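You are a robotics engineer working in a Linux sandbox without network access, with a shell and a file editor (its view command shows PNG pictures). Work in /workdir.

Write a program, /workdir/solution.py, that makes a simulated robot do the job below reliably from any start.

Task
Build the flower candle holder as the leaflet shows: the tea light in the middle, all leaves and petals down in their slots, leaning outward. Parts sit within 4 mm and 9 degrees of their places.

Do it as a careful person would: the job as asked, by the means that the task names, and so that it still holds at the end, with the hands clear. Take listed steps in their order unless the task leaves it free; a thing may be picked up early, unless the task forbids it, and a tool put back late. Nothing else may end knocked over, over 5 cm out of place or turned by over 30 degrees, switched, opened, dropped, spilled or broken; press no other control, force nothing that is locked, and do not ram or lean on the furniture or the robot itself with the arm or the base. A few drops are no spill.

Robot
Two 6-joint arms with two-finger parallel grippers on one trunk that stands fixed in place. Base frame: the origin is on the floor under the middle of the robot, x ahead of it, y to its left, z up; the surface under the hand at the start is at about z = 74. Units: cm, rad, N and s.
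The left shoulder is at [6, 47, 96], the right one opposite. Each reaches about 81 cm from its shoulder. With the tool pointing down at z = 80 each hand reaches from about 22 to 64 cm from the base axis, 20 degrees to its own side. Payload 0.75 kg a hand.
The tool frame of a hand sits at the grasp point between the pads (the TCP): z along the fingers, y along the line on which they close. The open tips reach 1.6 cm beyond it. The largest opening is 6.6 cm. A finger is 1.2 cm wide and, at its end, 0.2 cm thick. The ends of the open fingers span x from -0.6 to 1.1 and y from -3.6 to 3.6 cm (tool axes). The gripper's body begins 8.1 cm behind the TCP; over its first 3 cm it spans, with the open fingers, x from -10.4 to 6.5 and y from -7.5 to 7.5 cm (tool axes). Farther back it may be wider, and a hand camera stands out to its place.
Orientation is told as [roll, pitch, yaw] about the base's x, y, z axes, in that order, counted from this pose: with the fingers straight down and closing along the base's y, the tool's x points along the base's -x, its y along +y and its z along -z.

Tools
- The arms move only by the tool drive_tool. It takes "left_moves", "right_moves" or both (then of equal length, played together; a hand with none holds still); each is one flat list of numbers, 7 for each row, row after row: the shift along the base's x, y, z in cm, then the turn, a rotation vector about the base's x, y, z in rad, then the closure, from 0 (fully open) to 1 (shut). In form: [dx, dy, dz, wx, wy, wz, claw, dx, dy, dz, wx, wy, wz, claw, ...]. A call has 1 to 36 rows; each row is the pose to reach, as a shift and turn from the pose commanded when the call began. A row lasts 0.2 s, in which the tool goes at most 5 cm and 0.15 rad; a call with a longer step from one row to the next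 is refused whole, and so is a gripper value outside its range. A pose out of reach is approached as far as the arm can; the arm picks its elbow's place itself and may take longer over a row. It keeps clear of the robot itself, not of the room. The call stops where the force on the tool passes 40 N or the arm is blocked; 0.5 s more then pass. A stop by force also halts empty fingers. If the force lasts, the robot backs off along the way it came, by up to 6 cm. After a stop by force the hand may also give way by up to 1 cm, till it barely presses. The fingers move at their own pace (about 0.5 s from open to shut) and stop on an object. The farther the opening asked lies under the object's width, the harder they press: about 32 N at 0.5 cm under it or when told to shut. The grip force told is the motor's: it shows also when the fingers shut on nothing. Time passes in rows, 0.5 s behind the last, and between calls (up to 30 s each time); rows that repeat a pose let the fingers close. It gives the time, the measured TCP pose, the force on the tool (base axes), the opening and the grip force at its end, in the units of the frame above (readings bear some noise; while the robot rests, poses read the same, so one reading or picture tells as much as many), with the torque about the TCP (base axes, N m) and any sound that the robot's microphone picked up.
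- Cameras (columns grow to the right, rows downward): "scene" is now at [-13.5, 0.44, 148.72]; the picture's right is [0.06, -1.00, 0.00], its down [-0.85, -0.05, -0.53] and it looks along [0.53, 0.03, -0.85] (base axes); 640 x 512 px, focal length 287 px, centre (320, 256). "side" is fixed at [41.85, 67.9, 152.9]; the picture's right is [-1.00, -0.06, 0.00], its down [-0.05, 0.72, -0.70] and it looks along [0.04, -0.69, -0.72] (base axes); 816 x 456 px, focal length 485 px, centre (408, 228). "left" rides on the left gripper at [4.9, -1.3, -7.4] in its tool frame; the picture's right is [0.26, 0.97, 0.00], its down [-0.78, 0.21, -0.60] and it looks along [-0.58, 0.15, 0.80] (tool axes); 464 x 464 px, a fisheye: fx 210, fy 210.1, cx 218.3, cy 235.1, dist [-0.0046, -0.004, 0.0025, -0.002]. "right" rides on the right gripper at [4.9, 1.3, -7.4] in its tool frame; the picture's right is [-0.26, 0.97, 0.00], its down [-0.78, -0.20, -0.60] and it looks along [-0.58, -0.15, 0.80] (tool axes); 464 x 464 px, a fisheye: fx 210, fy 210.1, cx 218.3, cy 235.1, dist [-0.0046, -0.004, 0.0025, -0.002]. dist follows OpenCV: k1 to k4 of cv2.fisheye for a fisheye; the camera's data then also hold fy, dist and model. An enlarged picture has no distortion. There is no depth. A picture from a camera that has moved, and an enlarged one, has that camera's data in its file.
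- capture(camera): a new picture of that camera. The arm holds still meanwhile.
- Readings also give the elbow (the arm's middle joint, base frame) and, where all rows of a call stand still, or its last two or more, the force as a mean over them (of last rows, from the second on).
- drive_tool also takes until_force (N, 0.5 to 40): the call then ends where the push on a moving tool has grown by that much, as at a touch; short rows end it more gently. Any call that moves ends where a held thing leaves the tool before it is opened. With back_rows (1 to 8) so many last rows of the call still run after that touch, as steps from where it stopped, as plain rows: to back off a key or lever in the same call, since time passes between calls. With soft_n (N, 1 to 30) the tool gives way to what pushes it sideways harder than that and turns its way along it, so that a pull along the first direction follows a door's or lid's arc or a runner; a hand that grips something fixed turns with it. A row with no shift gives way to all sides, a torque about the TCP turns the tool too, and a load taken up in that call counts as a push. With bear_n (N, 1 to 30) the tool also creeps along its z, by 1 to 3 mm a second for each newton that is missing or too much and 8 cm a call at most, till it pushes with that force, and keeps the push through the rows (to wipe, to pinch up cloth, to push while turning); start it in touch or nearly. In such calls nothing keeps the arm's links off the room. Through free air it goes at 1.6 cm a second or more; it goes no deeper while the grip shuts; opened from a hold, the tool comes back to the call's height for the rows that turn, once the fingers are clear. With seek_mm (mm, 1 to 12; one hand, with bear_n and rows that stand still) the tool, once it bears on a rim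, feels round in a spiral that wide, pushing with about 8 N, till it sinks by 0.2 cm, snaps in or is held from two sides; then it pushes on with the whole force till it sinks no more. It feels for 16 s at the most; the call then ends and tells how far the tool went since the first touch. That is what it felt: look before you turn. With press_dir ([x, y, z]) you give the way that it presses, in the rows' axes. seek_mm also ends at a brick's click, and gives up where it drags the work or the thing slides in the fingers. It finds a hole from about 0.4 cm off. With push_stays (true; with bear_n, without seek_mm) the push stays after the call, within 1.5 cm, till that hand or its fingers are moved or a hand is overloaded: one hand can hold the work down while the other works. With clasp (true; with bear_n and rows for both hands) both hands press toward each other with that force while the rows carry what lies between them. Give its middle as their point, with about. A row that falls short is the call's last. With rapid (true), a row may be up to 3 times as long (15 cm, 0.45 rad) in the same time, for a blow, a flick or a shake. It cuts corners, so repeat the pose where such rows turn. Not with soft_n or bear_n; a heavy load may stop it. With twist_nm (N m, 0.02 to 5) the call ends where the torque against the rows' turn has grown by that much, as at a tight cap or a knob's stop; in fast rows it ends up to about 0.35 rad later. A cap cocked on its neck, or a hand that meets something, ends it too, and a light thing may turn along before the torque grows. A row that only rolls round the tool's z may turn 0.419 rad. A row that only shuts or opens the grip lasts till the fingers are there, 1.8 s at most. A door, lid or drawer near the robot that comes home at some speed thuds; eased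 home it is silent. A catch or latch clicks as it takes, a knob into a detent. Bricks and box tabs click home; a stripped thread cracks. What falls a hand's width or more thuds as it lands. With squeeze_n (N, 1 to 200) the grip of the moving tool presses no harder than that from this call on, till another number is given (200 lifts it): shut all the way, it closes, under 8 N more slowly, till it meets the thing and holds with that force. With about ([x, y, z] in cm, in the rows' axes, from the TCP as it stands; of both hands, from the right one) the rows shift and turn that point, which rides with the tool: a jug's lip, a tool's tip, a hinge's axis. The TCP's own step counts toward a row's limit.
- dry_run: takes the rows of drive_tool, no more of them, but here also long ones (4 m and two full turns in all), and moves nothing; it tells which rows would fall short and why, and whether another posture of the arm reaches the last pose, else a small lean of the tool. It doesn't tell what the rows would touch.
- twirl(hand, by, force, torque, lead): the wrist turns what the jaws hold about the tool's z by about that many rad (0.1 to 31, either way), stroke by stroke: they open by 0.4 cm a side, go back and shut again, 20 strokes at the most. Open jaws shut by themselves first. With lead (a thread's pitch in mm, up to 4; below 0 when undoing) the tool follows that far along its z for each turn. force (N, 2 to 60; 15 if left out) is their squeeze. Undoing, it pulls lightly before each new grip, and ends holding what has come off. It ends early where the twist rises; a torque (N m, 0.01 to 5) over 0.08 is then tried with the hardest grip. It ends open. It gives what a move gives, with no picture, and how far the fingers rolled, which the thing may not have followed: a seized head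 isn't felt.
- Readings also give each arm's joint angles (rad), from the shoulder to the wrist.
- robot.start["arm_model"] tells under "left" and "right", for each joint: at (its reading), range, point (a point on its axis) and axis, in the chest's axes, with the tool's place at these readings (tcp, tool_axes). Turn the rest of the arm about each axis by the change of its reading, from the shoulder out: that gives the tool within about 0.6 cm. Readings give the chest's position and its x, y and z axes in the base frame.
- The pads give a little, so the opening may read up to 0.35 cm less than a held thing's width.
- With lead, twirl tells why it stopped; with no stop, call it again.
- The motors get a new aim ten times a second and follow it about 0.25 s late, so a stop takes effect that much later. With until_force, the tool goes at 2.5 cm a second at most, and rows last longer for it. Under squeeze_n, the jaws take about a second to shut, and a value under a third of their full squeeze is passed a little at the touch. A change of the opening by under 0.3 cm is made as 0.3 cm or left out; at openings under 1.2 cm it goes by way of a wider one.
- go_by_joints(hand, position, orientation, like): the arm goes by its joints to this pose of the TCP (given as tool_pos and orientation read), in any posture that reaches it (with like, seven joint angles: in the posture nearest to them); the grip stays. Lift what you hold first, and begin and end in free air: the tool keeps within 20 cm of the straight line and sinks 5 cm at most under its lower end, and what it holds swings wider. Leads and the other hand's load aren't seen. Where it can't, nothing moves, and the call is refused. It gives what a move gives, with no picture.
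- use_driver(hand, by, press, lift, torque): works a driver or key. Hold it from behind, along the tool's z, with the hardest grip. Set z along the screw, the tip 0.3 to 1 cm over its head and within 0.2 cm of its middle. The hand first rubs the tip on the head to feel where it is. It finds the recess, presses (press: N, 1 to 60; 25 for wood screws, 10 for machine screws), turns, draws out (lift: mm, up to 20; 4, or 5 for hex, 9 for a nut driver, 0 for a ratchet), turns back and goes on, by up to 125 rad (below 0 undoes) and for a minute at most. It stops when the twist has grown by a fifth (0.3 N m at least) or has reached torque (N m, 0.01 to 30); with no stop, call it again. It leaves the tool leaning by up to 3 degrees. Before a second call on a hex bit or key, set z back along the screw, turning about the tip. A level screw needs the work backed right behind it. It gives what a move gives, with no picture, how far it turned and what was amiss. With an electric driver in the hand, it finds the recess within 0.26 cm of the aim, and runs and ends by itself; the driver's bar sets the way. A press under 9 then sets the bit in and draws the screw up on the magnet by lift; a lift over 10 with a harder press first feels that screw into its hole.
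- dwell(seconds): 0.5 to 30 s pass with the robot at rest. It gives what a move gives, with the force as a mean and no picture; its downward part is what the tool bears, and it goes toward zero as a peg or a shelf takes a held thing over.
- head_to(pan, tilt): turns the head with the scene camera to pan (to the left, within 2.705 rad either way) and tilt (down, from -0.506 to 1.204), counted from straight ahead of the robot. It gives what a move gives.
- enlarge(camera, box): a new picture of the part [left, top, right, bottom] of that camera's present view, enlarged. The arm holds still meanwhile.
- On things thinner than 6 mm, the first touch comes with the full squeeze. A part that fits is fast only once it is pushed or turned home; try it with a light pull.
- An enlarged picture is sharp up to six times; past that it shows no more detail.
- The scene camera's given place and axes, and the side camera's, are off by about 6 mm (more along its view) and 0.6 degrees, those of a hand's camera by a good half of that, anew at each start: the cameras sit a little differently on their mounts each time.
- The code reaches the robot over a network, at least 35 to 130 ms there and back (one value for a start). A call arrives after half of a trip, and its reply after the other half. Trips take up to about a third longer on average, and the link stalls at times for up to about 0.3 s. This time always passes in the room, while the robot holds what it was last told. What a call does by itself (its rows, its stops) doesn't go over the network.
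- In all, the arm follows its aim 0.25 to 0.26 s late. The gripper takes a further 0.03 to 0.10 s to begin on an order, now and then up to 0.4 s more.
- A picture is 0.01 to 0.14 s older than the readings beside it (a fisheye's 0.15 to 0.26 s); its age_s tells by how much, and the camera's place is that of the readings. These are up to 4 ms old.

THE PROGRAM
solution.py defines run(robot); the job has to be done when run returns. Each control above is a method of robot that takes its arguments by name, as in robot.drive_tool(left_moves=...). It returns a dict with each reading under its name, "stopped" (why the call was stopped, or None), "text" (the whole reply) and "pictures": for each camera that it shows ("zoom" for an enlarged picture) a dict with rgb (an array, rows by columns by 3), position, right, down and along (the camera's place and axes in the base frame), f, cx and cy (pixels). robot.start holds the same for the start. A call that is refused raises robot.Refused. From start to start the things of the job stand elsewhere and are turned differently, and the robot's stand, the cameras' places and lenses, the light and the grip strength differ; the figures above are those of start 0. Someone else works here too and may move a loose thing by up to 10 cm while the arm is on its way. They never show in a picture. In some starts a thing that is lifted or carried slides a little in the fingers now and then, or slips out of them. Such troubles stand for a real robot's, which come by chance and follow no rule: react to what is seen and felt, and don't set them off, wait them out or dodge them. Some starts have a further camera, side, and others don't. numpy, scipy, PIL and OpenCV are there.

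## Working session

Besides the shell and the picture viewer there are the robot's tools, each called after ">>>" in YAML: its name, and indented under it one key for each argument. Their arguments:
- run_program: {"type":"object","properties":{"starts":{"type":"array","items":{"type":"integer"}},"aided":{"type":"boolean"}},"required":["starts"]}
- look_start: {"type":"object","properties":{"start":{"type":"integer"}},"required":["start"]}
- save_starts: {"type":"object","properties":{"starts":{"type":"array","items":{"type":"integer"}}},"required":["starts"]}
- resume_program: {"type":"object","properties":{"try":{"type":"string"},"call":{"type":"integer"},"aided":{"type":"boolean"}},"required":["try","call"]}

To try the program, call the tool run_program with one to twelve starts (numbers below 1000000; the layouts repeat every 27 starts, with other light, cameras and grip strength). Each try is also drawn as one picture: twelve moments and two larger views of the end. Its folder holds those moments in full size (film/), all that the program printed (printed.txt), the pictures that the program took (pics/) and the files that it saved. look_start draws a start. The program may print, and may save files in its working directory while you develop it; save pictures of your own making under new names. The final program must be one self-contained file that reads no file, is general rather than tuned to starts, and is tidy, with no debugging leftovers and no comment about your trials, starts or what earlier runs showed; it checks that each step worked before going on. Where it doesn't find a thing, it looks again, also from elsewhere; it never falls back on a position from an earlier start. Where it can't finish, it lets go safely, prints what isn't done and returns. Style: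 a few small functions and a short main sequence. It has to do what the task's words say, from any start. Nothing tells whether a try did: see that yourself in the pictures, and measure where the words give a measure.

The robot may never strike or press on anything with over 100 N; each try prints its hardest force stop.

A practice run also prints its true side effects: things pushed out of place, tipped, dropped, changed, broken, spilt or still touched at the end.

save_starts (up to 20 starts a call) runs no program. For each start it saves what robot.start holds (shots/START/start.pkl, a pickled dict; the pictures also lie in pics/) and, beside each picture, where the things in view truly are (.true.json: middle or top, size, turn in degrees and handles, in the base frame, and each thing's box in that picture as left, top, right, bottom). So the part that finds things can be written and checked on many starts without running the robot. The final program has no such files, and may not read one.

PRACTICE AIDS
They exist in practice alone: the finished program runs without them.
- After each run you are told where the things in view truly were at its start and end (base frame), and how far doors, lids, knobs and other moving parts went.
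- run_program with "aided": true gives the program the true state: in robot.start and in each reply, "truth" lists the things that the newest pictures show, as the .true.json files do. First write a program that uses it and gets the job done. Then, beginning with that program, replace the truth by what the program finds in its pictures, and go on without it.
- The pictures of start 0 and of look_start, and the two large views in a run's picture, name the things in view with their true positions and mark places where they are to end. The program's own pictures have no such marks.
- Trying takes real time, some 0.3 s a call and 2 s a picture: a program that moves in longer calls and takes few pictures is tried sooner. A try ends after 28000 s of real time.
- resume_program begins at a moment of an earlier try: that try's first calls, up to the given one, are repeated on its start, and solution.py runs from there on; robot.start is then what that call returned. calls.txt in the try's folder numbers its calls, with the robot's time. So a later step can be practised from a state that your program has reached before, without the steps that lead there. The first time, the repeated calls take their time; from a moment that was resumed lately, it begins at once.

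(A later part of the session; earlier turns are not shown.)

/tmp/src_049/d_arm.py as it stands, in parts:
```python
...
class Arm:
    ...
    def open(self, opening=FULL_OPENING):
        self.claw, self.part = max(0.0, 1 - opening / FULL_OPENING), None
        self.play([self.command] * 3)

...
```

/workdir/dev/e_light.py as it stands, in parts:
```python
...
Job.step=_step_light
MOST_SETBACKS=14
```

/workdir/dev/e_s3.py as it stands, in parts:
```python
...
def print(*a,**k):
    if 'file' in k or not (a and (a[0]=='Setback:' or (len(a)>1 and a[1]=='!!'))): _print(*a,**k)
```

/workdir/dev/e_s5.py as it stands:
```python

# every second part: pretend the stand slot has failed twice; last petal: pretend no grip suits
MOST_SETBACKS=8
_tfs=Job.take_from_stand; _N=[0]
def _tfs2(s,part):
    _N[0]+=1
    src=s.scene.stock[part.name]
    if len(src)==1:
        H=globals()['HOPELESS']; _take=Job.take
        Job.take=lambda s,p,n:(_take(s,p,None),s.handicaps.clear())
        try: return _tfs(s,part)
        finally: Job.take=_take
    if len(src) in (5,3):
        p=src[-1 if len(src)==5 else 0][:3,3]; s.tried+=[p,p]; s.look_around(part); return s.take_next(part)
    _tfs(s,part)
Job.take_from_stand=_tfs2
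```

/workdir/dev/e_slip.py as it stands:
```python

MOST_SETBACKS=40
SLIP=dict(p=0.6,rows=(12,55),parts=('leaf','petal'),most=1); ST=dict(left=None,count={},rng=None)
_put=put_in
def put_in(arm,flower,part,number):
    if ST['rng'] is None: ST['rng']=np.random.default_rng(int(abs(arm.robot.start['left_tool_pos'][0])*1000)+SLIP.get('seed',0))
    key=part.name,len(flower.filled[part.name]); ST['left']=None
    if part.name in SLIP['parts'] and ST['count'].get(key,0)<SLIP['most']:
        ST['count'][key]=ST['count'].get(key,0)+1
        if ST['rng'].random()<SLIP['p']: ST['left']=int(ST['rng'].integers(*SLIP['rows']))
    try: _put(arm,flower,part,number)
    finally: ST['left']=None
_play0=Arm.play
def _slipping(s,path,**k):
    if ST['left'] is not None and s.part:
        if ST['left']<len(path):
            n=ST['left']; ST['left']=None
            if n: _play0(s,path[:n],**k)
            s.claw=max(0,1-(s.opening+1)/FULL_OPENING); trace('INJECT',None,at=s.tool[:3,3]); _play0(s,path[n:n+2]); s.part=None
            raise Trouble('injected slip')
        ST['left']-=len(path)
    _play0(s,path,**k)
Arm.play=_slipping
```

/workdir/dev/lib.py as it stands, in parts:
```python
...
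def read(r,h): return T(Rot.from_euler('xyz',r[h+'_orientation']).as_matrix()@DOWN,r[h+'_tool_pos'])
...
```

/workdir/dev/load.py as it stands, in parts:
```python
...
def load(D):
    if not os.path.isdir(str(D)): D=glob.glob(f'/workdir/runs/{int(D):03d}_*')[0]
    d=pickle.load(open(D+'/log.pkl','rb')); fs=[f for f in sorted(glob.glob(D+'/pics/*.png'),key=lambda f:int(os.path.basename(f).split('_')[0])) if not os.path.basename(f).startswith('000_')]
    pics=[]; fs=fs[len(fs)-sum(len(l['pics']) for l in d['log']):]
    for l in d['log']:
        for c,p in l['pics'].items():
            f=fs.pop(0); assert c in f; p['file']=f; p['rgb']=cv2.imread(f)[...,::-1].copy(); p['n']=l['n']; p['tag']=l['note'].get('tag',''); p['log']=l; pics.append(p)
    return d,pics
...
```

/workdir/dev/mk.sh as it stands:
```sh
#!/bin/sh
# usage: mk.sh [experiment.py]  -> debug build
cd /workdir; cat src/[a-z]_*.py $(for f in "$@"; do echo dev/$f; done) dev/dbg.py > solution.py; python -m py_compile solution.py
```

```bash
cd /workdir; python - <<'E'
import pickle
p=pickle.load(open('runs/052_start221/log.pkl','rb'))['start']['left_tool_pos']
s=open('dev/e_s5.py').read().replace("MOST_SETBACKS=8","MOST_SETBACKS=14\nSLIP.update(p=0.25, rows=(4,45), parts=('leaf','petal','tea light'), most=1, seed=5)").replace("    _N[0]+=1\n",f"    if abs(s.robot.start['left_tool_pos'][0]-{p[0]})+abs(s.robot.start['left_tool_pos'][1]-{p[1]})>.02: return _tfs(s,part)\n    SLIP['p']=0\n")
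open('dev/e_s6.py','w').write(s); print(s)
E
sh dev/mk.sh e_slip.py e_s6.py
```

```text
# every second part: pretend the stand slot has failed twice; last petal: pretend no grip suits
MOST_SETBACKS=14
SLIP.update(p=0.25, rows=(4,45), parts=('leaf','petal','tea light'), most=1, seed=5)
_tfs=Job.take_from_stand; _N=[0]
def _tfs2(s,part):
    if abs(s.robot.start['left_tool_pos'][0]-33.08)+abs(s.robot.start['left_tool_pos'][1]-12.72)>.02: return _tfs(s,part)
    SLIP['p']=0
    src=s.scene.stock[part.name]
    if len(src)==1:
        H=globals()['HOPELESS']; _take=Job.take
        Job.take=lambda s,p,n:(_take(s,p,None),s.handicaps.clear())
        try: return _tfs(s,part)
        finally: Job.take=_take
    if len(src) in (5,3):
        p=src[-1 if len(src)==5 else 0][:3,3]; s.tried+=[p,p]; s.look_around(part); return s.take_next(part)
    _tfs(s,part)
Job.take_from_stand=_tfs2
```

>>> run_program:
  starts: [221,225,226,228,229,230,231,232,233,234,235,236]
  aided: true

```text
start 221: the program ran to its end; ended at 1200 s after 746 calls; force stops 0; side effects: none; picture: runs/053_start221/film.png
truly, at the start (base frame, cm): flower base middle [48.9, -2.0, 75.2], turned -107.0 degrees; yellow tea light middle [44.7, 15.7, 74.7], turned -120.0 degrees; clay leaf middle [54.6, 39.9, 77.0], turned -115.0 degrees; clay leaf middle [51.2, 32.6, 77.0], turned -115.0 degrees; clay leaf middle [47.8, 25.4, 77.0], turned -115.0 degrees; clay leaf middle [61.0, 32.5, 77.0], turned -115.0 degrees; clay leaf middle [57.7, 25.2, 77.0], turned -115.0 degrees; clay petal middle [54.2, -25.6, 77.8], turned -54.0 degrees; clay petal middle [58.9, -32.1, 77.9], turned -54.0 degrees; clay petal middle [63.5, -38.6, 77.8], turned -54.0 degrees; clay petal middle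 [63.9, -23.6, 77.8], turned -54.0 degrees; clay petal middle [68.5, -30.1, 77.8], turned -54.0 degrees; leaf stand middle [53.2, 31.7, 74.9], turned -115.0 degrees; petal stand middle [60.8, -30.7, 74.9], turned -54.0 degrees
truly, at the end (base frame, cm): flower base middle [33.5, -1.5, 75.2], turned -106.0 degrees; yellow tea light middle [33.5, -1.6, 76.4], turned -137.0 degrees; clay leaf middle [26.6, 0.5, 77.6], turned 74.0 degrees; clay leaf middle [37.9, -7.2, 77.6], turned -142.0 degrees; clay leaf middle [29.5, -7.4, 77.6], turned 146.0 degrees; clay leaf middle [40.3, 0.9, 77.6], turned -70.0 degrees; clay leaf middle [33.3, 5.6, 77.6], turned 2.0 degrees; clay petal middle [28.6, -3.3, 78.5], turned 110.0 degrees; clay petal middle [33.7, -6.8, 78.5], turned -178.0 degrees; clay petal middle [36.5, 2.8, 78.5], turned -34.0 degrees; clay petal middle [38.6, -3.0, 78.4], turned -106.0 degrees; clay petal middle [30.3, 2.6, 78.5], turned 38.0 degrees; leaf stand middle [53.0, 31.9, 74.9], turned -115.0 degrees; petal stand middle [60.7, -30.7, 74.9], turned -55.0 degrees
Setback: injected slip
Setback: the leaf could not be put in as it was held
Setback: the petal could not be put in as it was held
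calls 746 pictures 243 clock [1199.8] cpu 88

start 225: the program ran to its end; ended at 1656 s after 949 calls; force stops 0; side effects: none; picture: runs/053_start225/film.png
truly, at the start (base frame, cm): flower base middle [50.1, -2.8, 75.2], turned -73.0 degrees; yellow tea light middle [52.0, 9.4, 74.7], turned -111.0 degrees; clay leaf middle [39.1, 37.3, 77.0], turned -84.0 degrees; clay leaf middle [40.0, 29.3, 77.0], turned -84.0 degrees; clay leaf middle [40.9, 21.4, 77.0], turned -84.0 degrees; clay leaf middle [48.5, 34.3, 77.0], turned -84.0 degrees; clay leaf middle [49.4, 26.3, 77.0], turned -84.0 degrees; clay petal middle [62.3, -20.2, 77.8], turned -119.0 degrees; clay petal middle [58.5, -27.2, 77.9], turned -119.0 degrees; clay petal middle [54.6, -34.2, 77.8], turned -119.0 degrees; clay petal middle [68.3, -28.0, 77.8], turned -119.0 degrees; clay petal middle [64.4, -35.0, 77.8], turned -119.0 degrees; leaf stand middle [42.2, 29.6, 74.9], turned -84.0 degrees; petal stand middle [60.5, -28.3, 74.9], turned -119.0 degrees
truly, at the end (base frame, cm): flower base middle [34.3, -0.2, 75.2], turned -47.0 degrees; yellow tea light middle [34.3, -0.1, 76.4], turned -106.0 degrees; clay leaf middle [28.1, 3.4, 77.6], turned 61.0 degrees; clay leaf middle [41.4, 0.7, 77.6], turned -83.0 degrees; clay leaf middle [29.1, -5.0, 77.6], turned 133.0 degrees; clay leaf middle [35.7, 6.9, 77.6], turned -11.0 degrees; clay leaf middle [37.3, -6.7, 77.6], turned -155.0 degrees; clay petal middle [32.1, 4.6, 78.5], turned 25.0 degrees; clay petal middle [33.3, -5.3, 78.5], turned 169.0 degrees; clay petal middle [38.3, 3.3, 78.5], turned -47.0 degrees; clay petal middle [38.9, -2.7, 78.5], turned -119.0 degrees; clay petal middle [29.1, -0.8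, 78.5], turned 97.0 degrees; leaf stand middle [42.3, 29.4, 74.9], turned -84.0 degrees; petal stand middle [60.6, -28.2, 74.9], turned -119.0 degrees
Setback: injected slip
Setback: injected slip
Setback: the fingers have missed the leaf
Setback: the fingers have missed the leaf
Setback: the leaf is not where it was
Setback: the fingers have missed the leaf
Setback: the fingers have missed the leaf
Setback: left arm cannot reach [43.5 -3.6 79. ]
Setback: the base is not clearly seen
Setback: no tea light at [37.  8.]
Setback: no tea light at [37.  8.]
Setback: no tea light at [39. 38.]
Setback: no tea light at [41. 30.]
Setback: no tea light at [42. 22.]
Not finished. Empty seats: {'tea light': 1, 'leaf': 1, 'petal': 0}
calls 949 pictures 285 clock [1655.8] cpu 142

start 226: the program ran to its end; ended at 1486 s after 906 calls; force stops 0; side effects: none; picture: runs/053_start226/film.png
truly, at the start (base frame, cm): flower base middle [47.2, -1.7, 75.2], turned -55.0 degrees; yellow tea light middle [46.3, 13.7, 74.7], turned -117.0 degrees; clay leaf middle [47.3, 38.4, 77.0], turned -116.0 degrees; clay leaf middle [43.8, 31.2, 77.0], turned -116.0 degrees; clay leaf middle [40.3, 24.0, 77.0], turned -116.0 degrees; clay leaf middle [53.7, 30.9, 77.0], turned -116.0 degrees; clay leaf middle [50.2, 23.7, 77.0], turned -116.0 degrees; clay petal middle [33.8, -25.1, 77.8], turned -53.0 degrees; clay petal middle [38.6, -31.4, 77.9], turned -53.0 degrees; clay petal middle [43.5, -37.8, 77.8], turned -53.0 degrees; clay petal middle [43.4, -22.8, 77.8], turned -53.0 degrees; clay petal middle [48.2, -29.2, 77.8], turned -53.0 degrees; leaf stand middle [45.8, 30.3, 74.9], turned -116.0 degrees; petal stand middle [40.5, -30.0, 74.9], turned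 -53.0 degrees; leaflet middle [69.8, 32.6, 87.3], turned -88.0 degrees
truly, at the end (base frame, cm): flower base middle [33.9, -0.7, 75.2], turned -58.0 degrees; yellow tea light middle [34.0, -0.8, 76.4], turned -123.0 degrees; clay leaf middle [28.4, 3.9, 77.6], turned 50.0 degrees; clay leaf middle [27.8, -4.5, 77.6], turned 122.0 degrees; clay leaf middle [36.7, 5.9, 77.6], turned -22.0 degrees; clay leaf middle [41.1, -1.3, 77.6], turned -94.0 degrees; clay leaf middle [35.7, -7.7, 77.6], turned -166.0 degrees; clay petal middle [32.7, 4.4, 78.5], turned 14.0 degrees; clay petal middle [32.0, -5.6, 78.5], turned 158.0 degrees; clay petal middle [38.4, 2.0, 78.4], turned -58.0 degrees; clay petal middle [28.7, -0.3, 78.5], turned 86.0 degrees; clay petal middle [37.9, -4.1, 78.5], turned -130.0 degrees; petal stand middle [40.5, -30.0, 74.9], turned -53.0 degrees; leaf stand middle [48.4, 29.0, 74.9], turned -112.0 degrees; leaflet middle [69.8, 32.6, 87.3], turned -88.0 degrees
Setback: injected slip
Setback: injected slip
443 !! [] stopped in row 5 (right hand): the held thing left the tool; the commanded pose is now the measured one
Setback: right arm stopped: stopped in row 5 (right hand): the held thing left the tool; the commanded pose is now the measured one
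Setback: injected slip
Setback: injected slip
calls 906 pictures 272 clock [1485.7] cpu 140

start 228: the program ran to its end; ended at 1048 s after 484 calls; force stops 0; side effects: none; picture: runs/053_start228/film.png
truly, at the start (base frame, cm): flower base middle [46.5, -0.3, 75.2], turned -69.0 degrees; yellow tea light middle [45.9, 14.1, 74.7], turned -63.0 degrees; clay leaf middle [47.5, 37.1, 77.0], turned -89.0 degrees; clay leaf middle [47.7, 29.1, 77.0], turned -89.0 degrees; clay leaf middle [47.9, 21.1, 77.0], turned -89.0 degrees; clay leaf middle [56.6, 33.3, 77.0], turned -89.0 degrees; clay leaf middle [56.8, 25.3, 77.0], turned -89.0 degrees; clay petal middle [51.6, -18.7, 77.8], turned -64.0 degrees; clay petal middle [55.1, -25.9, 77.9], turned -64.0 degrees; clay petal middle [58.7, -33.0, 77.8], turned -64.0 degrees; clay petal middle [61.4, -18.3, 77.8], turned -64.0 degrees; clay petal middle [65.0, -25.5, 77.8], turned -64.0 degrees; leaf stand middle [49.9, 29.1, 74.9], turned -89.0 degrees
truly, at the end (base frame, cm): flower base middle [33.7, -0.1, 75.2], turned -70.0 degrees; yellow tea light middle [30.6, -3.0, 77.1], turned -29.0 degrees; clay leaf middle [47.5, 37.1, 77.0], turned -89.0 degrees; clay leaf middle [47.7, 29.1, 77.0], turned -89.0 degrees; clay leaf middle [47.9, 21.1, 77.0], turned -89.0 degrees; clay leaf middle [56.6, 33.3, 77.0], turned -89.0 degrees; clay leaf middle [56.8, 25.3, 77.0], turned -89.0 degrees; clay petal middle [51.6, -18.7, 77.8], turned -64.0 degrees; clay petal middle [55.1, -25.9, 77.9], turned -64.0 degrees; clay petal middle [58.7, -33.0, 77.8], turned -64.0 degrees; clay petal middle [61.4, -18.3, 77.8], turned -64.0 degrees; clay petal middle [65.0, -25.5, 77.8],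 turned -64.0 degrees; leaf stand middle [49.9, 29.1, 74.9], turned -89.0 degrees; petal stand middle [57.3, -24.8, 74.9], turned -64.0 degrees
Setback: injected slip
Setback: no tea light at [ 27. -56.]
Setback: no tea light at [ 26. -56.]
Setback: no tea light at [ 26. -56.]
Setback: no tea light at [ 26. -56.]
Setback: no tea light at [ 26. -56.]
Setback: no tea light at [ 26. -56.]
Setback: no tea light at [ 26. -56.]
Setback: no tea light at [ 26. -56.]
Setback: no tea light at [ 26. -56.]
Setback: no tea light at [ 26. -57.]
Setback: no tea light at [ 26. -56.]
Setback: no tea light at [ 26. -56.]
Setback: no tea light at [ 26. -56.]
Not finished. Empty seats: {'tea light': 1, 'leaf': 5, 'petal': 5}
calls 484 pictures 110 clock [1047.5] cpu 81

start 229: the program ran to its end; ended at 1060 s after 650 calls; force stops 0; side effects: none; picture: runs/053_start229/film.png
truly, at the start (base frame, cm): flower base middle [47.2, 0.4, 75.2], turned -110.0 degrees; yellow tea light middle [32.7, -0.3, 74.7], turned -81.0 degrees; clay leaf middle [47.9, 38.3, 77.0], turned -106.0 degrees; clay leaf middle [45.7, 30.6, 77.0], turned -106.0 degrees; clay leaf middle [43.6, 22.9, 77.0], turned -106.0 degrees; clay leaf middle [55.5, 32.0, 77.0], turned -106.0 degrees; clay leaf middle [53.3, 24.3, 77.0], turned -106.0 degrees; clay petal middle [41.8, -21.8, 77.8], turned -56.0 degrees; clay petal middle [46.2, -28.4, 77.9], turned -56.0 degrees; clay petal middle [50.7, -35.0, 77.8], turned -56.0 degrees; clay petal middle [51.5, -20.1, 77.8], turned -56.0 degrees; clay petal middle [55.9, -26.7, 77.8], turned -56.0 degrees; petal stand middle [48.2, -27.1, 74.9], turned -56.0 degrees; leaf stand middle [47.9, 30.0, 74.9], turned -106.0 degrees
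truly, at the end (base frame, cm): flower base middle [33.4, -1.7, 75.2], turned -108.0 degrees; yellow tea light middle [33.5, -1.7, 76.4], turned -89.0 degrees; clay leaf middle [26.6, 0.5, 77.6], turned 72.0 degrees; clay leaf middle [33.4, 5.4, 77.6], turned 0.0 degrees; clay leaf middle [40.2, 0.5, 77.6], turned -72.0 degrees; clay leaf middle [37.6, -7.5, 77.6], turned -144.0 degrees; clay leaf middle [29.2, -7.5, 77.6], turned 144.0 degrees; clay petal middle [33.4, -7.0, 78.5], turned 180.0 degrees; clay petal middle [30.3, 2.5, 78.5], turned 36.0 degrees; clay petal middle [38.4, -3.4, 78.4], turned -108.0 degrees; clay petal middle [36.5, 2.5, 78.5], turned -36.0 degrees; clay petal middle [28.4, -3.3, 78.5], turned 108.0 degrees; leaf stand middle [47.8, 30.1, 74.9], turned -106.0 degrees; petal stand middle [48.0, -27.3, 74.9], turned -56.0 degrees
Setback: injected slip
Setback: the petal has shifted in the fingers
calls 650 pictures 215 clock [1060.1] cpu 62

start 230: the program ran to its end; ended at 1181 s after 703 calls; force stops 0; side effects: none; picture: runs/053_start230/film.png
truly, at the start (base frame, cm): flower base middle [54.1, -0.1, 75.2], turned -80.0 degrees; yellow tea light middle [36.5, 6.2, 74.7], turned -53.0 degrees; clay leaf middle [41.7, 37.6, 77.0], turned -118.0 degrees; clay leaf middle [37.9, 30.6, 77.0], turned -118.0 degrees; clay leaf middle [34.1, 23.5, 77.0], turned -118.0 degrees; clay leaf middle [47.7, 29.8, 77.0], turned -118.0 degrees; clay leaf middle [43.9, 22.8, 77.0], turned -118.0 degrees; clay petal middle [36.6, -10.0, 77.8], turned -104.0 degrees; clay petal middle [34.6, -17.8, 77.9], turned -104.0 degrees; clay petal middle [32.6, -25.6, 77.8], turned -104.0 degrees; clay petal middle [44.3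, -16.1, 77.8], turned -104.0 degrees; clay petal middle [42.4, -23.9, 77.8], turned -104.0 degrees; leaf stand middle [39.9, 29.5, 74.9], turned -118.0 degrees; petal stand middle [36.9, -18.4, 74.9], turned -104.0 degrees
truly, at the end (base frame, cm): flower base middle [30.3, 1.5, 75.2], turned -76.0 degrees; yellow tea light middle [30.3, 1.5, 76.4], turned -49.0 degrees; clay leaf middle [26.5, 7.6, 77.6], turned 32.0 degrees; clay leaf middle [23.3, -0.2, 77.6], turned 104.0 degrees; clay leaf middle [34.9, 6.9, 77.6], turned -40.0 degrees; clay leaf middle [36.9, -1.3, 77.6], turned -112.0 degrees; clay leaf middle [29.7, -5.7, 77.6], turned 176.0 degrees; clay petal middle [25.4, 3.5, 78.5], turned 68.0 degrees; clay petal middle [30.6, 6.7, 78.5], turned -4.0 degrees; clay petal middle [35.3, 2.7, 78.4], turned -76.0 degrees; clay petal middle [26.9, -2.6, 78.5], turned 140.0 degrees; clay petal middle [33.0, -3.0, 78.5], turned -148.0 degrees; leaf stand middle [40.0, 29.6, 74.9], turned -118.0 degrees; petal stand middle [36.9, -18.1, 74.9], turned -103.0 degrees
444 !! [] stopped in row 7 (right hand): the held thing left the tool; the commanded pose is now the measured one
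Setback: right arm stopped: stopped in row 7 (right hand): the held thing left the tool; the commanded pose is now the measured one
475 !! [] stopped in row 7 (left hand): the arm was blocked; the commanded pose is now the measured one
Setback: left arm stopped: stopped in row 7 (left hand): the arm was blocked; the commanded pose is now the measured one
Setback: the petal is not where it was
Setback: the petal has shifted in the fingers
calls 703 pictures 227 clock [1180.9] cpu 95

start 231: the program ran to its end; ended at 1259 s after 744 calls; force stops 0; side effects: none; picture: runs/053_start231/film.png
truly, at the start (base frame, cm): flower base middle [52.2, -4.8, 75.2], turned -56.0 degrees; yellow tea light middle [51.3, 9.5, 74.7], turned -76.0 degrees; clay leaf middle [51.8, 35.4, 77.0], turned -94.0 degrees; clay leaf middle [51.3, 27.5, 77.0], turned -94.0 degrees; clay leaf middle [50.8, 19.5, 77.0], turned -94.0 degrees; clay leaf middle [60.5, 30.9, 77.0], turned -94.0 degrees; clay leaf middle [60.0, 22.9, 77.0], turned -94.0 degrees; clay petal middle [49.6, -21.2, 77.8], turned -64.0 degrees; clay petal middle [53.1, -28.3, 77.9], turned -64.0 degrees; clay petal middle [56.6, -35.5, 77.8], turned -64.0 degrees; clay petal middle [59.4, -20.8, 77.8], turned -64.0 degrees; clay petal middle [63.0, -28.0, 77.8], turned -64.0 degrees
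truly, at the end (base frame, cm): flower base middle [34.3, -0.5, 75.2], turned -57.0 degrees; yellow tea light middle [34.4, -0.5, 76.4], turned -99.0 degrees; clay leaf middle [36.9, 6.2, 77.6], turned -21.0 degrees; clay leaf middle [36.2, -7.4, 77.6], turned -165.0 degrees; clay leaf middle [28.3, -4.4, 77.6], turned 123.0 degrees; clay leaf middle [28.7, 4.0, 77.6], turned 51.0 degrees; clay leaf middle [41.5, -0.9, 77.6], turned -93.0 degrees; clay petal middle [38.4, -3.8, 78.5], turned -129.0 degrees; clay petal middle [32.9, 4.6, 78.5], turned 15.0 degrees; clay petal middle [38.7, 2.4, 78.4], turned -57.0 degrees; clay petal middle [29.1, -0.2, 78.5], turned 87.0 degrees; clay petal middle [32.4, -5.4, 78.5], turned 159.0 degrees; leaf stand middle [53.6, 27.3, 74.9], turned -93.0 degrees; petal stand middle [55.2, -27.4, 74.9], turned -64.0 degrees
Setback: injected slip
Setback: injected slip
Setback: injected slip
Setback: injected slip
646 !! [] stopped in row 31 (right hand): the held thing left the tool; the commanded pose is now the measured one
Setback: right arm stopped: stopped in row 31 (right hand): the held thing left the tool; the commanded pose is now the measured one
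calls 744 pictures 239 clock [1259.2] cpu 99

start 232: the program ran to its end; ended at 1086 s after 679 calls; force stops 0; side effects: none; picture: runs/053_start232/film.png
truly, at the start (base frame, cm): flower base middle [54.9, -0.8, 75.2], turned -87.0 degrees; yellow tea light middle [37.1, 10.9, 74.7], turned -79.0 degrees; clay leaf middle [48.0, 39.5, 77.0], turned -125.0 degrees; clay leaf middle [43.4, 33.0, 77.0], turned -125.0 degrees; clay leaf middle [38.7, 26.4, 77.0], turned -125.0 degrees; clay leaf middle [53.0, 31.1, 77.0], turned -125.0 degrees; clay leaf middle [48.4, 24.5, 77.0], turned -125.0 degrees; clay petal middle [43.0, -15.9, 77.8], turned -87.0 degrees; clay petal middle [43.3, -23.9, 77.9], turned -87.0 degrees; clay petal middle [43.7, -31.9, 77.8], turned -87.0 degrees; clay petal middle [52.1, -19.5, 77.8], turned -87.0 degrees; clay petal middle [52.5, -27.5, 77.8], turned -87.0 degrees; leaf stand middle [45.2, 31.7, 74.9], turned -125.0 degrees; petal stand middle [45.7, -23.8, 74.9], turned -87.0 degrees; leaflet middle [76.7, 27.4, 87.3], turned -90.0 degrees
truly, at the end (base frame, cm): flower base middle [34.0, -0.5, 75.2], turned -81.0 degrees; yellow tea light middle [34.0, -0.5, 76.4], turned -85.0 degrees; clay leaf middle [32.8, -7.6, 77.6], turned 171.0 degrees; clay leaf middle [26.9, -1.6, 77.6], turned 99.0 degrees; clay leaf middle [30.8, 5.9, 77.6], turned 27.0 degrees; clay leaf middle [39.1, 4.5, 77.6], turned -45.0 degrees; clay leaf middle [40.4, -3.8, 77.6], turned -117.0 degrees; clay petal middle [36.4, -5.2, 78.5], turned -153.0 degrees; clay petal middle [34.9, 4.7, 78.5], turned -9.0 degrees; clay petal middle [30.3, -4.2, 78.5], turned 135.0 degrees; clay petal middle [39.2, 0.2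, 78.5], turned -81.0 degrees; clay petal middle [29.3, 1.9, 78.5], turned 63.0 degrees; leaf stand middle [45.1, 31.7, 74.9], turned -125.0 degrees; petal stand middle [45.3, -24.0, 74.9], turned -88.0 degrees
Setback: injected slip
442 !! [] stopped in row 8 (right hand): the held thing left the tool; the commanded pose is now the measured one
Setback: right arm stopped: stopped in row 8 (right hand): the held thing left the tool; the commanded pose is now the measured one
511 !! [] stopped in row 25 (right hand): the held thing left the tool; the commanded pose is now the measured one
Setback: right arm stopped: stopped in row 25 (right hand): the held thing left the tool; the commanded pose is now the measured one
calls 679 pictures 211 clock [1085.8] cpu 92

start 233: the program ran to its end; ended at 900 s after 610 calls; force stops 0; side effects: none; picture: runs/053_start233/film.png
truly, at the start (base frame, cm): flower base middle [53.2, 2.0, 75.2], turned -94.0 degrees; yellow tea light middle [39.7, 10.3, 74.7], turned -90.0 degrees; clay leaf middle [37.6, 36.5, 77.0], turned -95.0 degrees; clay leaf middle [36.8, 28.6, 77.0], turned -95.0 degrees; clay leaf middle [36.1, 20.6, 77.0], turned -95.0 degrees; clay leaf middle [46.2, 31.7, 77.0], turned -95.0 degrees; clay leaf middle [45.4, 23.7, 77.0], turned -95.0 degrees; clay petal middle [47.7, -17.0, 77.8], turned -129.0 degrees; clay petal middle [42.7, -23.2, 77.9], turned -129.0 degrees; clay petal middle [37.6, -29.4, 77.8], turned -129.0 degrees; clay petal middle [52.2, -25.8, 77.8], turned -129.0 degrees; clay petal middle [47.1, -32.0, 77.8], turned -129.0 degrees; leaf stand middle [39.1, 28.3, 74.9], turned -95.0 degrees; petal stand middle [44.5, -24.7, 74.9], turned -129.0 degrees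; leaflet middle [66.9, 41.9, 87.3], turned -106.0 degrees
truly, at the end (base frame, cm): flower base middle [34.3, -1.1, 75.2], turned -84.0 degrees; yellow tea light middle [34.3, -1.1, 76.4], turned -63.0 degrees; clay leaf middle [27.1, -1.8, 77.6], turned 96.0 degrees; clay leaf middle [31.4, 5.5, 77.6], turned 24.0 degrees; clay leaf middle [32.7, -8.1, 77.6], turned 168.0 degrees; clay leaf middle [39.6, 3.7, 77.6], turned -48.0 degrees; clay leaf middle [40.4, -4.7, 77.6], turned -120.0 degrees; clay petal middle [29.7, 1.6, 78.5], turned 60.0 degrees; clay petal middle [35.4, 4.1, 78.5], turned -12.0 degrees; clay petal middle [39.5, -0.6, 78.4], turned -84.0 degrees; clay petal middle [30.3, -4.5, 78.5], turned 132.0 degrees; clay petal middle [36.4, -5.9, 78.5], turned -156.0 degrees; leaf stand middle [38.9, 28.3, 74.9], turned -96.0 degrees; petal stand middle [44.4, -24.4, 74.9], turned -129.0 degrees; leaflet middle [66.9, 41.9, 87.3], turned -106.0 degrees
calls 610 pictures 232 clock [900.3] cpu 45

start 234: the program ran to its end; ended at 1065 s after 654 calls; force stops 0; side effects: none; picture: runs/053_start234/film.png
truly, at the start (base frame, cm): flower base middle [52.3, -3.6, 75.2], turned -80.0 degrees; yellow tea light middle [49.3, 13.3, 74.7], turned -105.0 degrees; clay leaf middle [53.9, 38.4, 77.0], turned -115.0 degrees; clay leaf middle [50.5, 31.1, 77.0], turned -115.0 degrees; clay leaf middle [47.2, 23.9, 77.0], turned -115.0 degrees; clay leaf middle [60.4, 31.0, 77.0], turned -115.0 degrees; clay leaf middle [57.1, 23.8, 77.0], turned -115.0 degrees; clay petal middle [41.4, -17.5, 77.8], turned -105.0 degrees; clay petal middle [39.3, -25.2, 77.9], turned -105.0 degrees; clay petal middle [37.3, -32.9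, 77.8], turned -105.0 degrees; clay petal middle [49.1, -23.6, 77.8], turned -105.0 degrees; clay petal middle [47.0, -31.3, 77.8], turned -105.0 degrees; petal stand middle [41.6, -25.8, 74.9], turned -105.0 degrees; leaf stand middle [52.6, 30.2, 74.9], turned -115.0 degrees
truly, at the end (base frame, cm): flower base middle [34.0, 0.1, 75.2], turned -80.0 degrees; yellow tea light middle [34.0, 0.0, 76.4], turned -126.0 degrees; clay leaf middle [40.4, -3.1, 77.6], turned -116.0 degrees; clay leaf middle [39.0, 5.2, 77.6], turned -44.0 degrees; clay leaf middle [33.0, -7.0, 77.6], turned 172.0 degrees; clay leaf middle [27.0, -1.2, 77.6], turned 100.0 degrees; clay leaf middle [17.6, 2.1, 75.6], turned -44.0 degrees; clay petal middle [41.4, -17.5, 77.8], turned -105.0 degrees; clay petal middle [39.3, -25.2, 77.9], turned -105.0 degrees; clay petal middle [37.3, -32.9, 77.8], turned -105.0 degrees; clay petal middle [49.1, -23.6, 77.8], turned -105.0 degrees; clay petal middle [47.0, -31.3, 77.8], turned -105.0 degrees; petal stand middle [41.6, -25.8, 74.9], turned -105.0 degrees; leaf stand middle [52.6, 30.2, 74.9], turned -114.0 degrees
Setback: injected slip
Setback: injected slip
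Setback: injected slip
Setback: injected slip
Setback: no leaf is in view
Setback: no leaf is in view
Setback: no leaf is in view
Setback: no leaf is in view
Setback: no leaf is in view
Setback: no leaf is in view
Setback: no leaf is in view
Setback: no leaf is in view
Setback: no leaf is in view
Setback: no leaf is in view
Not finished. Empty seats: {'tea light': 0, 'leaf': 1, 'petal': 5}
calls 654 pictures 178 clock [1065.2] cpu 60

start 235: the program ran to its end; ended at 1687 s after 1037 calls; force stops 0; side effects: none; picture: runs/053_start235/film.png
truly, at the start (base frame, cm): flower base middle [47.5, -2.7, 75.2], turned -109.0 degrees; yellow tea light middle [33.2, 0.3, 74.7], turned -79.0 degrees; clay leaf middle [54.7, 39.6, 77.0], turned -104.0 degrees; clay leaf middle [52.7, 31.8, 77.0], turned -104.0 degrees; clay leaf middle [50.8, 24.1, 77.0], turned -104.0 degrees; clay leaf middle [62.5, 33.5, 77.0], turned -104.0 degrees; clay leaf middle [60.5, 25.7, 77.0], turned -104.0 degrees; clay petal middle [43.6, -18.4, 77.8], turned -98.0 degrees; clay petal middle [42.5, -26.3, 77.9], turned -98.0 degrees; clay petal middle [41.4, -34.3, 77.8], turned -98.0 degrees; clay petal middle [52.0, -23.6, 77.8], turned -98.0 degrees; clay petal middle [50.9, -31.6, 77.8], turned -98.0 degrees; leaf stand middle [54.9, 31.3, 74.9], turned -104.0 degrees; petal stand middle [44.9, -26.7, 74.9], turned -98.0 degrees
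truly, at the end (base frame, cm): flower base middle [34.2, 0.3, 75.2], turned -108.0 degrees; yellow tea light middle [34.2, 0.3, 76.4], turned -104.0 degrees; clay leaf middle [30.0, -5.5, 77.6], turned 144.0 degrees; clay leaf middle [41.0, 2.5, 77.6], turned -72.0 degrees; clay leaf middle [34.2, 7.5, 77.6], turned 0.0 degrees; clay leaf middle [27.4, 2.5, 77.6], turned 72.0 degrees; clay leaf middle [38.4, -5.5, 77.6], turned -144.0 degrees; clay petal middle [31.1, 4.6, 78.5], turned 36.0 degrees; clay petal middle [37.3, 4.6, 78.5], turned -36.0 degrees; clay petal middle [39.2, -1.3, 78.4], turned -108.0 degrees; clay petal middle [34.2, -4.9, 78.5], turned -180.0 degrees; clay petal middle [29.2, -1.3, 78.5], turned 108.0 degrees; petal stand middle [45.0, -26.5, 74.9], turned -98.0 degrees; leaf stand middle [55.0, 31.3, 74.9], turned -104.0 degrees
Setback: injected slip
Setback: injected slip
Setback: the leaf does not come to lie right
Setback: injected slip
Setback: injected slip
Setback: injected slip
calls 1037 pictures 297 clock [1687.3] cpu 144

start 236: the program ran to its end; ended at 1420 s after 733 calls; force stops 4, the hardest at 40 N; side effects: none; picture: runs/053_start236/film.png
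truly, at the start (base frame, cm): flower base middle [46.3, -0.6, 75.2], turned -70.0 degrees; yellow tea light middle [43.6, 18.0, 74.7], turned -120.0 degrees; clay leaf middle [52.2, 37.3, 77.0], turned -91.0 degrees; clay leaf middle [52.1, 29.3, 77.0], turned -91.0 degrees; clay leaf middle [52.0, 21.3, 77.0], turned -91.0 degrees; clay leaf middle [61.2, 33.1, 77.0], turned -91.0 degrees; clay leaf middle [61.0, 25.1, 77.0], turned -91.0 degrees; clay petal middle [51.3, -17.8, 77.8], turned -97.0 degrees; clay petal middle [50.4, -25.8, 77.9], turned -97.0 degrees; clay petal middle [49.5, -33.7, 77.8], turned -97.0 degrees; clay petal middle [59.8, -22.8, 77.8], turned -97.0 degrees; clay petal middle [58.9, -30.8, 77.8], turned -97.0 degrees; leaf stand middle [54.3, 29.2, 74.9], turned -91.0 degrees; petal stand middle [52.7, -26.0, 74.9], turned -97.0 degrees; leaflet middle [76.7, 20.8, 87.3], turned -87.0 degrees
truly, at the end (base frame, cm): flower base middle [33.8, 2.2, 76.5], turned -78.0 degrees; yellow tea light middle [33.9, 1.9, 77.7], turned -151.0 degrees; clay leaf middle [32.0, 7.1, 74.4], turned 98.0 degrees; clay leaf middle [40.5, -1.1, 77.6], turned -114.0 degrees; clay leaf middle [33.3, -5.3, 77.3], turned 176.0 degrees; clay leaf middle [38.8, 6.9, 79.6], turned -41.0 degrees; clay leaf middle [27.0, 0.1, 79.1], turned 102.0 degrees; clay petal middle [51.3, -17.8, 77.8], turned -97.0 degrees; clay petal middle [50.4, -25.8, 77.9], turned -97.0 degrees; clay petal middle [49.5, -33.7, 77.8], turned -97.0 degrees; clay petal middle [59.8, -22.8, 77.8], turned -97.0 degrees; clay petal middle [58.9, -30.8, 77.8], turned -97.0 degrees; leaf stand middle [54.5, 29.1, 74.9], turned -91.0 degrees; petal stand middle [52.7, -26.0, 74.9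], turned -97.0 degrees
Setback: injected slip
Setback: injected slip
Setback: the fingers have missed the leaf
Setback: the leaf is not where it was
Setback: the fingers have missed the leaf
492 !! [] stopped in row 7 (left hand): the force on the tool passed its limit at 40 N (the readings are from after the stop); the commanded pose is now the measured one
Setback: left arm stopped: stopped in row 7 (left hand): the force on the tool passed its limit at 40 N (the readings are from after the stop); the commanded pose is now the measured one
521 !! [] stopped in row 8 (left hand): the force on the tool passed its limit at 40 N (the readings are from after the stop); the commanded pose is now the measured one
Setback: left arm stopped: stopped in row 8 (left hand): the force on the tool passed its limit at 40 N (the readings are from after the stop); the commanded pose is now the measured one
551 !! [] stopped in row 6 (left hand): the force on the tool passed its limit at 40 N (the readings are from after the stop); the commanded pose is now the measured one
Setback: left arm stopped: stopped in row 6 (left hand): the force on the tool passed its limit at 40 N (the readings are from after the stop); the commanded pose is now the measured one
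Setback: the leaf is not where it was
617 !! [] stopped in row 7 (left hand): the force on the tool passed its limit at 40 N (the readings are from after the stop); the commanded pose is now the measured one
Setback: left arm stopped: stopped in row 7 (left hand): the force on the tool passed its limit at 40 N (the readings are from after the stop); the commanded pose is now the measured one
Setback: no leaf at [33. -7.]
Setback: no leaf at [44.  7.]
Setback: no leaf at [44.  7.]
Setback: no leaf at [45.  7.]
Not finished. Empty seats: {'tea light': 0, 'leaf': 1, 'petal': 5}
calls 733 pictures 203 clock [1419.8] cpu 182
```

```bash
cd /workdir; awk '$1>=770' runs/053_start225/trace.txt | grep -E "base|final|TROUBLE|SEATED|survey" | cut -c1-170 | head -24; echo; awk '$1>=60 && $1<=135' runs/053_start228/trace.txt | cut -c1-170; echo; awk '$1>=436 && $1<=520' runs/053_start230/trace.txt | cut -c1-190
```

```text
773 survey  base=[35.25 -2.75 76.4 ] stock=[0, 0, 0] strays=[0, [[44.0, -6.0]], 0]
778 survey  base=[34.   -3.25 76.4 ] stock=[0, 0, 0] strays=[0, [[43.0, -1.0]], 0]
793 TROUBLE  why=left arm cannot reach [43.5 -3.6 79. ]
799 survey  base=[37.  -3.5 76.4] stock=[0, 0, 0] strays=[0, [[49.0, -3.0]], 0]
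800 survey  base=[37.  -3.5 76.4] stock=[0, 0, 0] strays=[0, 0, 0]
805 survey  base=[36.75 -3.75 76.4 ] stock=[0, 0, 0] strays=[0, [[46.0, -6.0]], 0]
810 survey  base=[35.5  -4.25 76.4 ] stock=[0, 0, 0] strays=[0, [[45.0, -1.0]], 0]
831 base [35.18 -2.13 77.46] [ 2.1 -3.  46.1] share=0.03 moved=[ 2.18 -2.13  1.06] yaw=2.00
831 TROUBLE  why=the base is not clearly seen
837 survey  base=[38.75 -0.25 76.4 ] stock=[0, 0, 0] strays=[[[37.0, 8.0], [39.0, 38.0], [41.0, 30.0], [42.0, 22.0], [47.0, 35.0], [48.0, 27.0]], [[31.0, 4.0], [32.0, -5.
853 TROUBLE  why=no tea light at [37.  8.]
859 survey  base=[38.75 -0.25 76.4 ] stock=[0, 0, 0] strays=[[[37.0, 8.0], [39.0, 38.0], [41.0, 30.0], [42.0, 22.0], [47.0, 35.0], [48.0, 27.0]], [[31.0, 4.0], [32.0, -5.
875 TROUBLE  why=no tea light at [37.  8.]
881 survey  base=[38.75 -0.25 76.4 ] stock=[0, 0, 0] strays=[[[37.0, 8.0], [39.0, 38.0], [41.0, 30.0], [42.0, 22.0], [47.0, 35.0], [48.0, 27.0]], [[31.0, 4.0], [32.0, -5.
898 TROUBLE  why=no tea light at [39. 38.]
904 survey  base=[38.75 -0.25 76.4 ] stock=[0, 0, 0] strays=[[[37.0, 8.0], [39.0, 38.0], [41.0, 30.0], [42.0, 22.0], [47.0, 35.0], [48.0, 27.0]], [[31.0, 4.0], [32.0, -5.
921 TROUBLE  why=no tea light at [41. 30.]
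927 survey  base=[38.75 -0.25 76.4 ] stock=[0, 0, 0] strays=[[[37.0, 8.0], [39.0, 38.0], [41.0, 30.0], [42.0, 22.0], [47.0, 35.0], [48.0, 27.0]], [[31.0, 4.0], [32.0, -5.
944 TROUBLE  why=no tea light at [42. 22.]

63 survey  base=[33.5 -0.5 76.4] stock=[0, 5, 5] strays=[0, 0, 0]
64 survey  base=[33.5 -0.5 76.4] stock=[0, 5, 5] strays=[[[27.0, -56.0]], 0, 0]
68 lying [ 19.75 -56.56  77.59] [-122.    10.7  122. ] share=0.00 tilt=90.00 roll=0.00 low=75.69
72 lying [ 32.25 -52.51  75.2 ] [-15.7  89.   15.7] share=0.00 tilt=90.00 roll=0.00 low=73.30
77 lying [ 27.03 -63.08  75.17] [ 76.6  64.3 -76.6] share=0.00 tilt=90.00 roll=0.00 low=73.27
81 lying [ 26.14 -49.57  75.2 ] [-61.9  73.7  61.9] share=0.00 tilt=90.00 roll=0.00 low=73.30
81 TROUBLE  why=no tea light at [ 27. -56.]
87 survey  base=[33.5 -0.5 76.4] stock=[0, 5, 5] strays=[0, 0, 0]
88 survey  base=[33.5 -0.5 76.4] stock=[0, 5, 5] strays=[[[26.0, -56.0]], 0, 0]
92 lying [ 19.4  -56.68  75.17] [-116.4   20.5  116.4] share=0.00 tilt=90.00 roll=0.00 low=73.27
96 lying [ 32.01 -53.07  77.59] [-7.9 89.8  7.9] share=0.00 tilt=90.00 roll=0.00 low=75.69
101 lying [ 26.58 -63.27  75.19] [ 76.6  64.3 -76.6] share=0.00 tilt=90.00 roll=0.00 low=73.29
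105 lying [ 25.88 -49.66  75.18] [-61.9  73.7  61.9] share=0.00 tilt=90.00 roll=0.00 low=73.28
105 TROUBLE  why=no tea light at [ 26. -56.]
111 survey  base=[33.5 -0.5 76.4] stock=[0, 5, 5] strays=[0, 0, 0]
112 survey  base=[33.5 -0.5 76.4] stock=[0, 5, 5] strays=[[[26.0, -56.0]], 0, 0]
117 survey  base=[35.25  1.75 76.4 ] stock=[0, 5, 3] strays=[0, 0, 0]
122 survey  base=[31.5 -1.  76.4] stock=[0, 4, 5] strays=[0, 0, 0]
126 lying [ 19.4  -56.54  77.59] [-122.    10.7  122. ] share=0.00 tilt=90.00 roll=0.00 low=75.69
130 lying [ 32.31 -59.5   75.19] [ 31.3  86.  -31.3] share=0.00 tilt=90.00 roll=0.00 low=73.29
135 lying [ 25.89 -49.59  75.17] [-61.9  73.7  61.9] share=0.00 tilt=90.00 roll=0.00 low=73.27

437   held  share=0.97 tries=1 rel=[-0.04  0.05  0.  ] [-0.7 -0.4  0.7]
437 base [29.29  0.97 76.58] [-0.3  2.  10.3] share=0.64 moved=[-1.84 -0.89 -0.24] yaw=0.00
440   track  share=0.76 rel=[ 0.05 -0.16  0.03] [-0.3  0.3 -0.1]
440   held  share=0.76 tries=1 rel=[ 0.07  0.   -0.09] [-1.5 -0.1 -0.1]
440 OFFSET [ 0.42 -0.33  2.62] [-3.8 -1.5 -2.6] end=[ 0.45 -0.42  1.33]
443   track  share=0.68 rel=[ 0.03 -0.02 -0.03] [ 0.2 -0.4 -0.3]
443   held  share=0.70 tries=5 rel=[ 0.   0.  -0.1] [ 0.1 -0.1 -0.2]
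443 OFFSET [-0.1  -0.06  2.01] [0.4 0.4 0. ] end=[-0.11 -0.05  0.71]
444 TROUBLE  why=right arm stopped: stopped in row 7 (right hand): the held thing left the tool; the comman
451 survey  base=[30.    1.25 76.4 ] stock=[0, 0, 2] strays=[0, 0, 0]
452 survey  base=[29.75  1.25 76.4 ] stock=[0, 0, 2] strays=[0, 0, 0]
457 survey  base=[32.5  2.5 76.4] stock=[0, 0, 2] strays=[0, 0, [[23.0, 3.0]]]
461   flower [30.11  0.87 76.59] [-0.1 -2.8 15.1] share=0.87 moved=[0.53 0.01 0.04]
461 lying [20.56 -4.19 75.03] [ -96.1 -104.2  -45.2] share=0.86 tilt=133.15 roll=3.47 low=73.29
461 =====  part=petal* cost=27.48 number=None ready=False hand=left
461 fetch 
466   flower [30.18  1.33 76.25] [ 1.3 -3.7 16.4] share=0.95 moved=[ 0.07  0.46 -0.33]
466 loose [20.59 -3.84 74.52] [ -94.7 -103.5  -46.1] share=0.93 moved=[ 0.02  0.35 -0.51]
466 plan  cost=25.25 hand=left width=1.60 lean=171.00 slope=20.49 roll=-24.00 flip=False crowd=10.01
468   flower [29.98  1.34 76.34] [ 1.6 -3.7 16. ] share=0.98 moved=[-0.2   0.    0.09]
468 loose [20.39 -3.79 74.6 ] [ -95.1 -102.4  -45.3] share=0.97 moved=[-0.2   0.06  0.08]
470   flower [29.77  1.21 76.22] [ 0.7 -2.5 15.3] share=1.00 moved=[-0.21 -0.13 -0.12]
470 loose [20.19 -3.83 74.67] [ -95.  -101.5  -46.2] share=0.99 moved=[-0.2  -0.04  0.07]
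472   flower [29.81  1.2  76.22] [ 0.6 -2.4 15.4] share=1.00 moved=[ 0.05 -0.    0.  ]
472 loose [20.23 -3.85 74.67] [ -94.8 -101.7  -46.8] share=0.98 moved=[ 0.05 -0.02  0.  ]
472 grip [0.06 0.09 0.13] [ 0.2 -0.1 -0. ]
473 shut  width=1.55
473 out  shift=[0. 0. 0.] cost=1.59 straight=1.59
474 lay [46.  8. 74.] [ 0.  0. 60.] lean=171.00 steps=1 first=6.00 last=6.00 rest=138
475 TROUBLE  why=left arm stopped: stopped in row 7 (left hand): the arm was blocked; the commanded pose is
482 survey  base=[30.    1.25 76.4 ] stock=[0, 0, 2] strays=[0, 0, [[23.0, -3.0]]]
486   flower [30.22  0.75 76.33] [1.  1.2 9.7] share=0.91 moved=[ 0.41 -0.46  0.11]
486 lying [21.72 -1.8  77.1 ] [ -22.6   16.2 -149.5] share=0.65 tilt=20.49 roll=-15.52 low=75.67
486 =====  part=petal* cost=4.52 number=None ready=False hand=right
486 fetch 
491   flower [30.21  0.81 76.4 ] [ 0.   1.1 10.6] share=0.89 moved=[-0.02  0.07  0.07]
491 loose [21.87 -1.67 76.72] [ -27.2   -6.4 -142.9] share=0.38 moved=[ 0.15  0.13 -0.38]
491 TROUBLE  why=the petal is not where it was
497 survey  base=[30.    1.25 76.4 ] stock=[0, 0, 2] strays=[0, 0, [[23.0, -3.0]]]
502   flower [30.27  1.07 76.28] [ 0.2 -3.  16.2] share=0.95 moved=[ 0.06  0.26 -0.12]
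502 lying [18.39 -0.81 78.31] [65.4 35.1  4.1] share=0.02 tilt=74.19 roll=60.05 low=76.42
507   flower [30.21  0.72 76.63] [ 0.2 -2.9 15.8] share=0.88 moved=[-0.07 -0.35  0.35]
507 lying [22.76 -3.27 74.5 ] [ -39.8 -127.   -13. ] share=0.88 tilt=132.50 roll=-3.35 low=72.80
507 =====  part=petal* cost=65.62 number=None ready=False hand=right
510 fetch 
514   flower [30.72  0.88 76.33] [ 0.7  2.5 10.1] share=0.92 moved=[ 0.52  0.16 -0.3 ]
514 loose [22.41 -2.42 75.22] [ -40.5 -123.3  -19.1] share=0.92 moved=[-0.35  0.85  0.72]
514 plan  cost=49.88 hand=right width=1.60 lean=147.00 slope=29.62 roll=12.00 flip=False crowd=38.93
516   flower [30.65  0.75 76.2 ] [ 0.6  2.9 10. ] share=0.87 moved=[-0.08 -0.13 -0.13]
516 loose [22.37 -2.62 75.32] [ -42.4 -121.9  -16.8] share=0.93 moved=[-0.05 -0.2   0.1 ]
518   flower [30.68  1.14 76.26] [-1.7  2.3  4.9] share=0.92 moved=[0.04 0.39 0.05]
518 loose [22.34 -2.72 75.29] [ -42.5 -121.1  -16.7] share=0.84 moved=[-0.02 -0.1  -0.03]
520   flower [30.73  1.13 76.24] [-2.1  1.9  5.2] share=0.95 moved=[ 0.05 -0.01 -0.02]
520 loose [22.37 -2.75 75.32] [ -44.  -121.   -15.5] share=0.84 moved=[ 0.03 -0.03  0.03]
```

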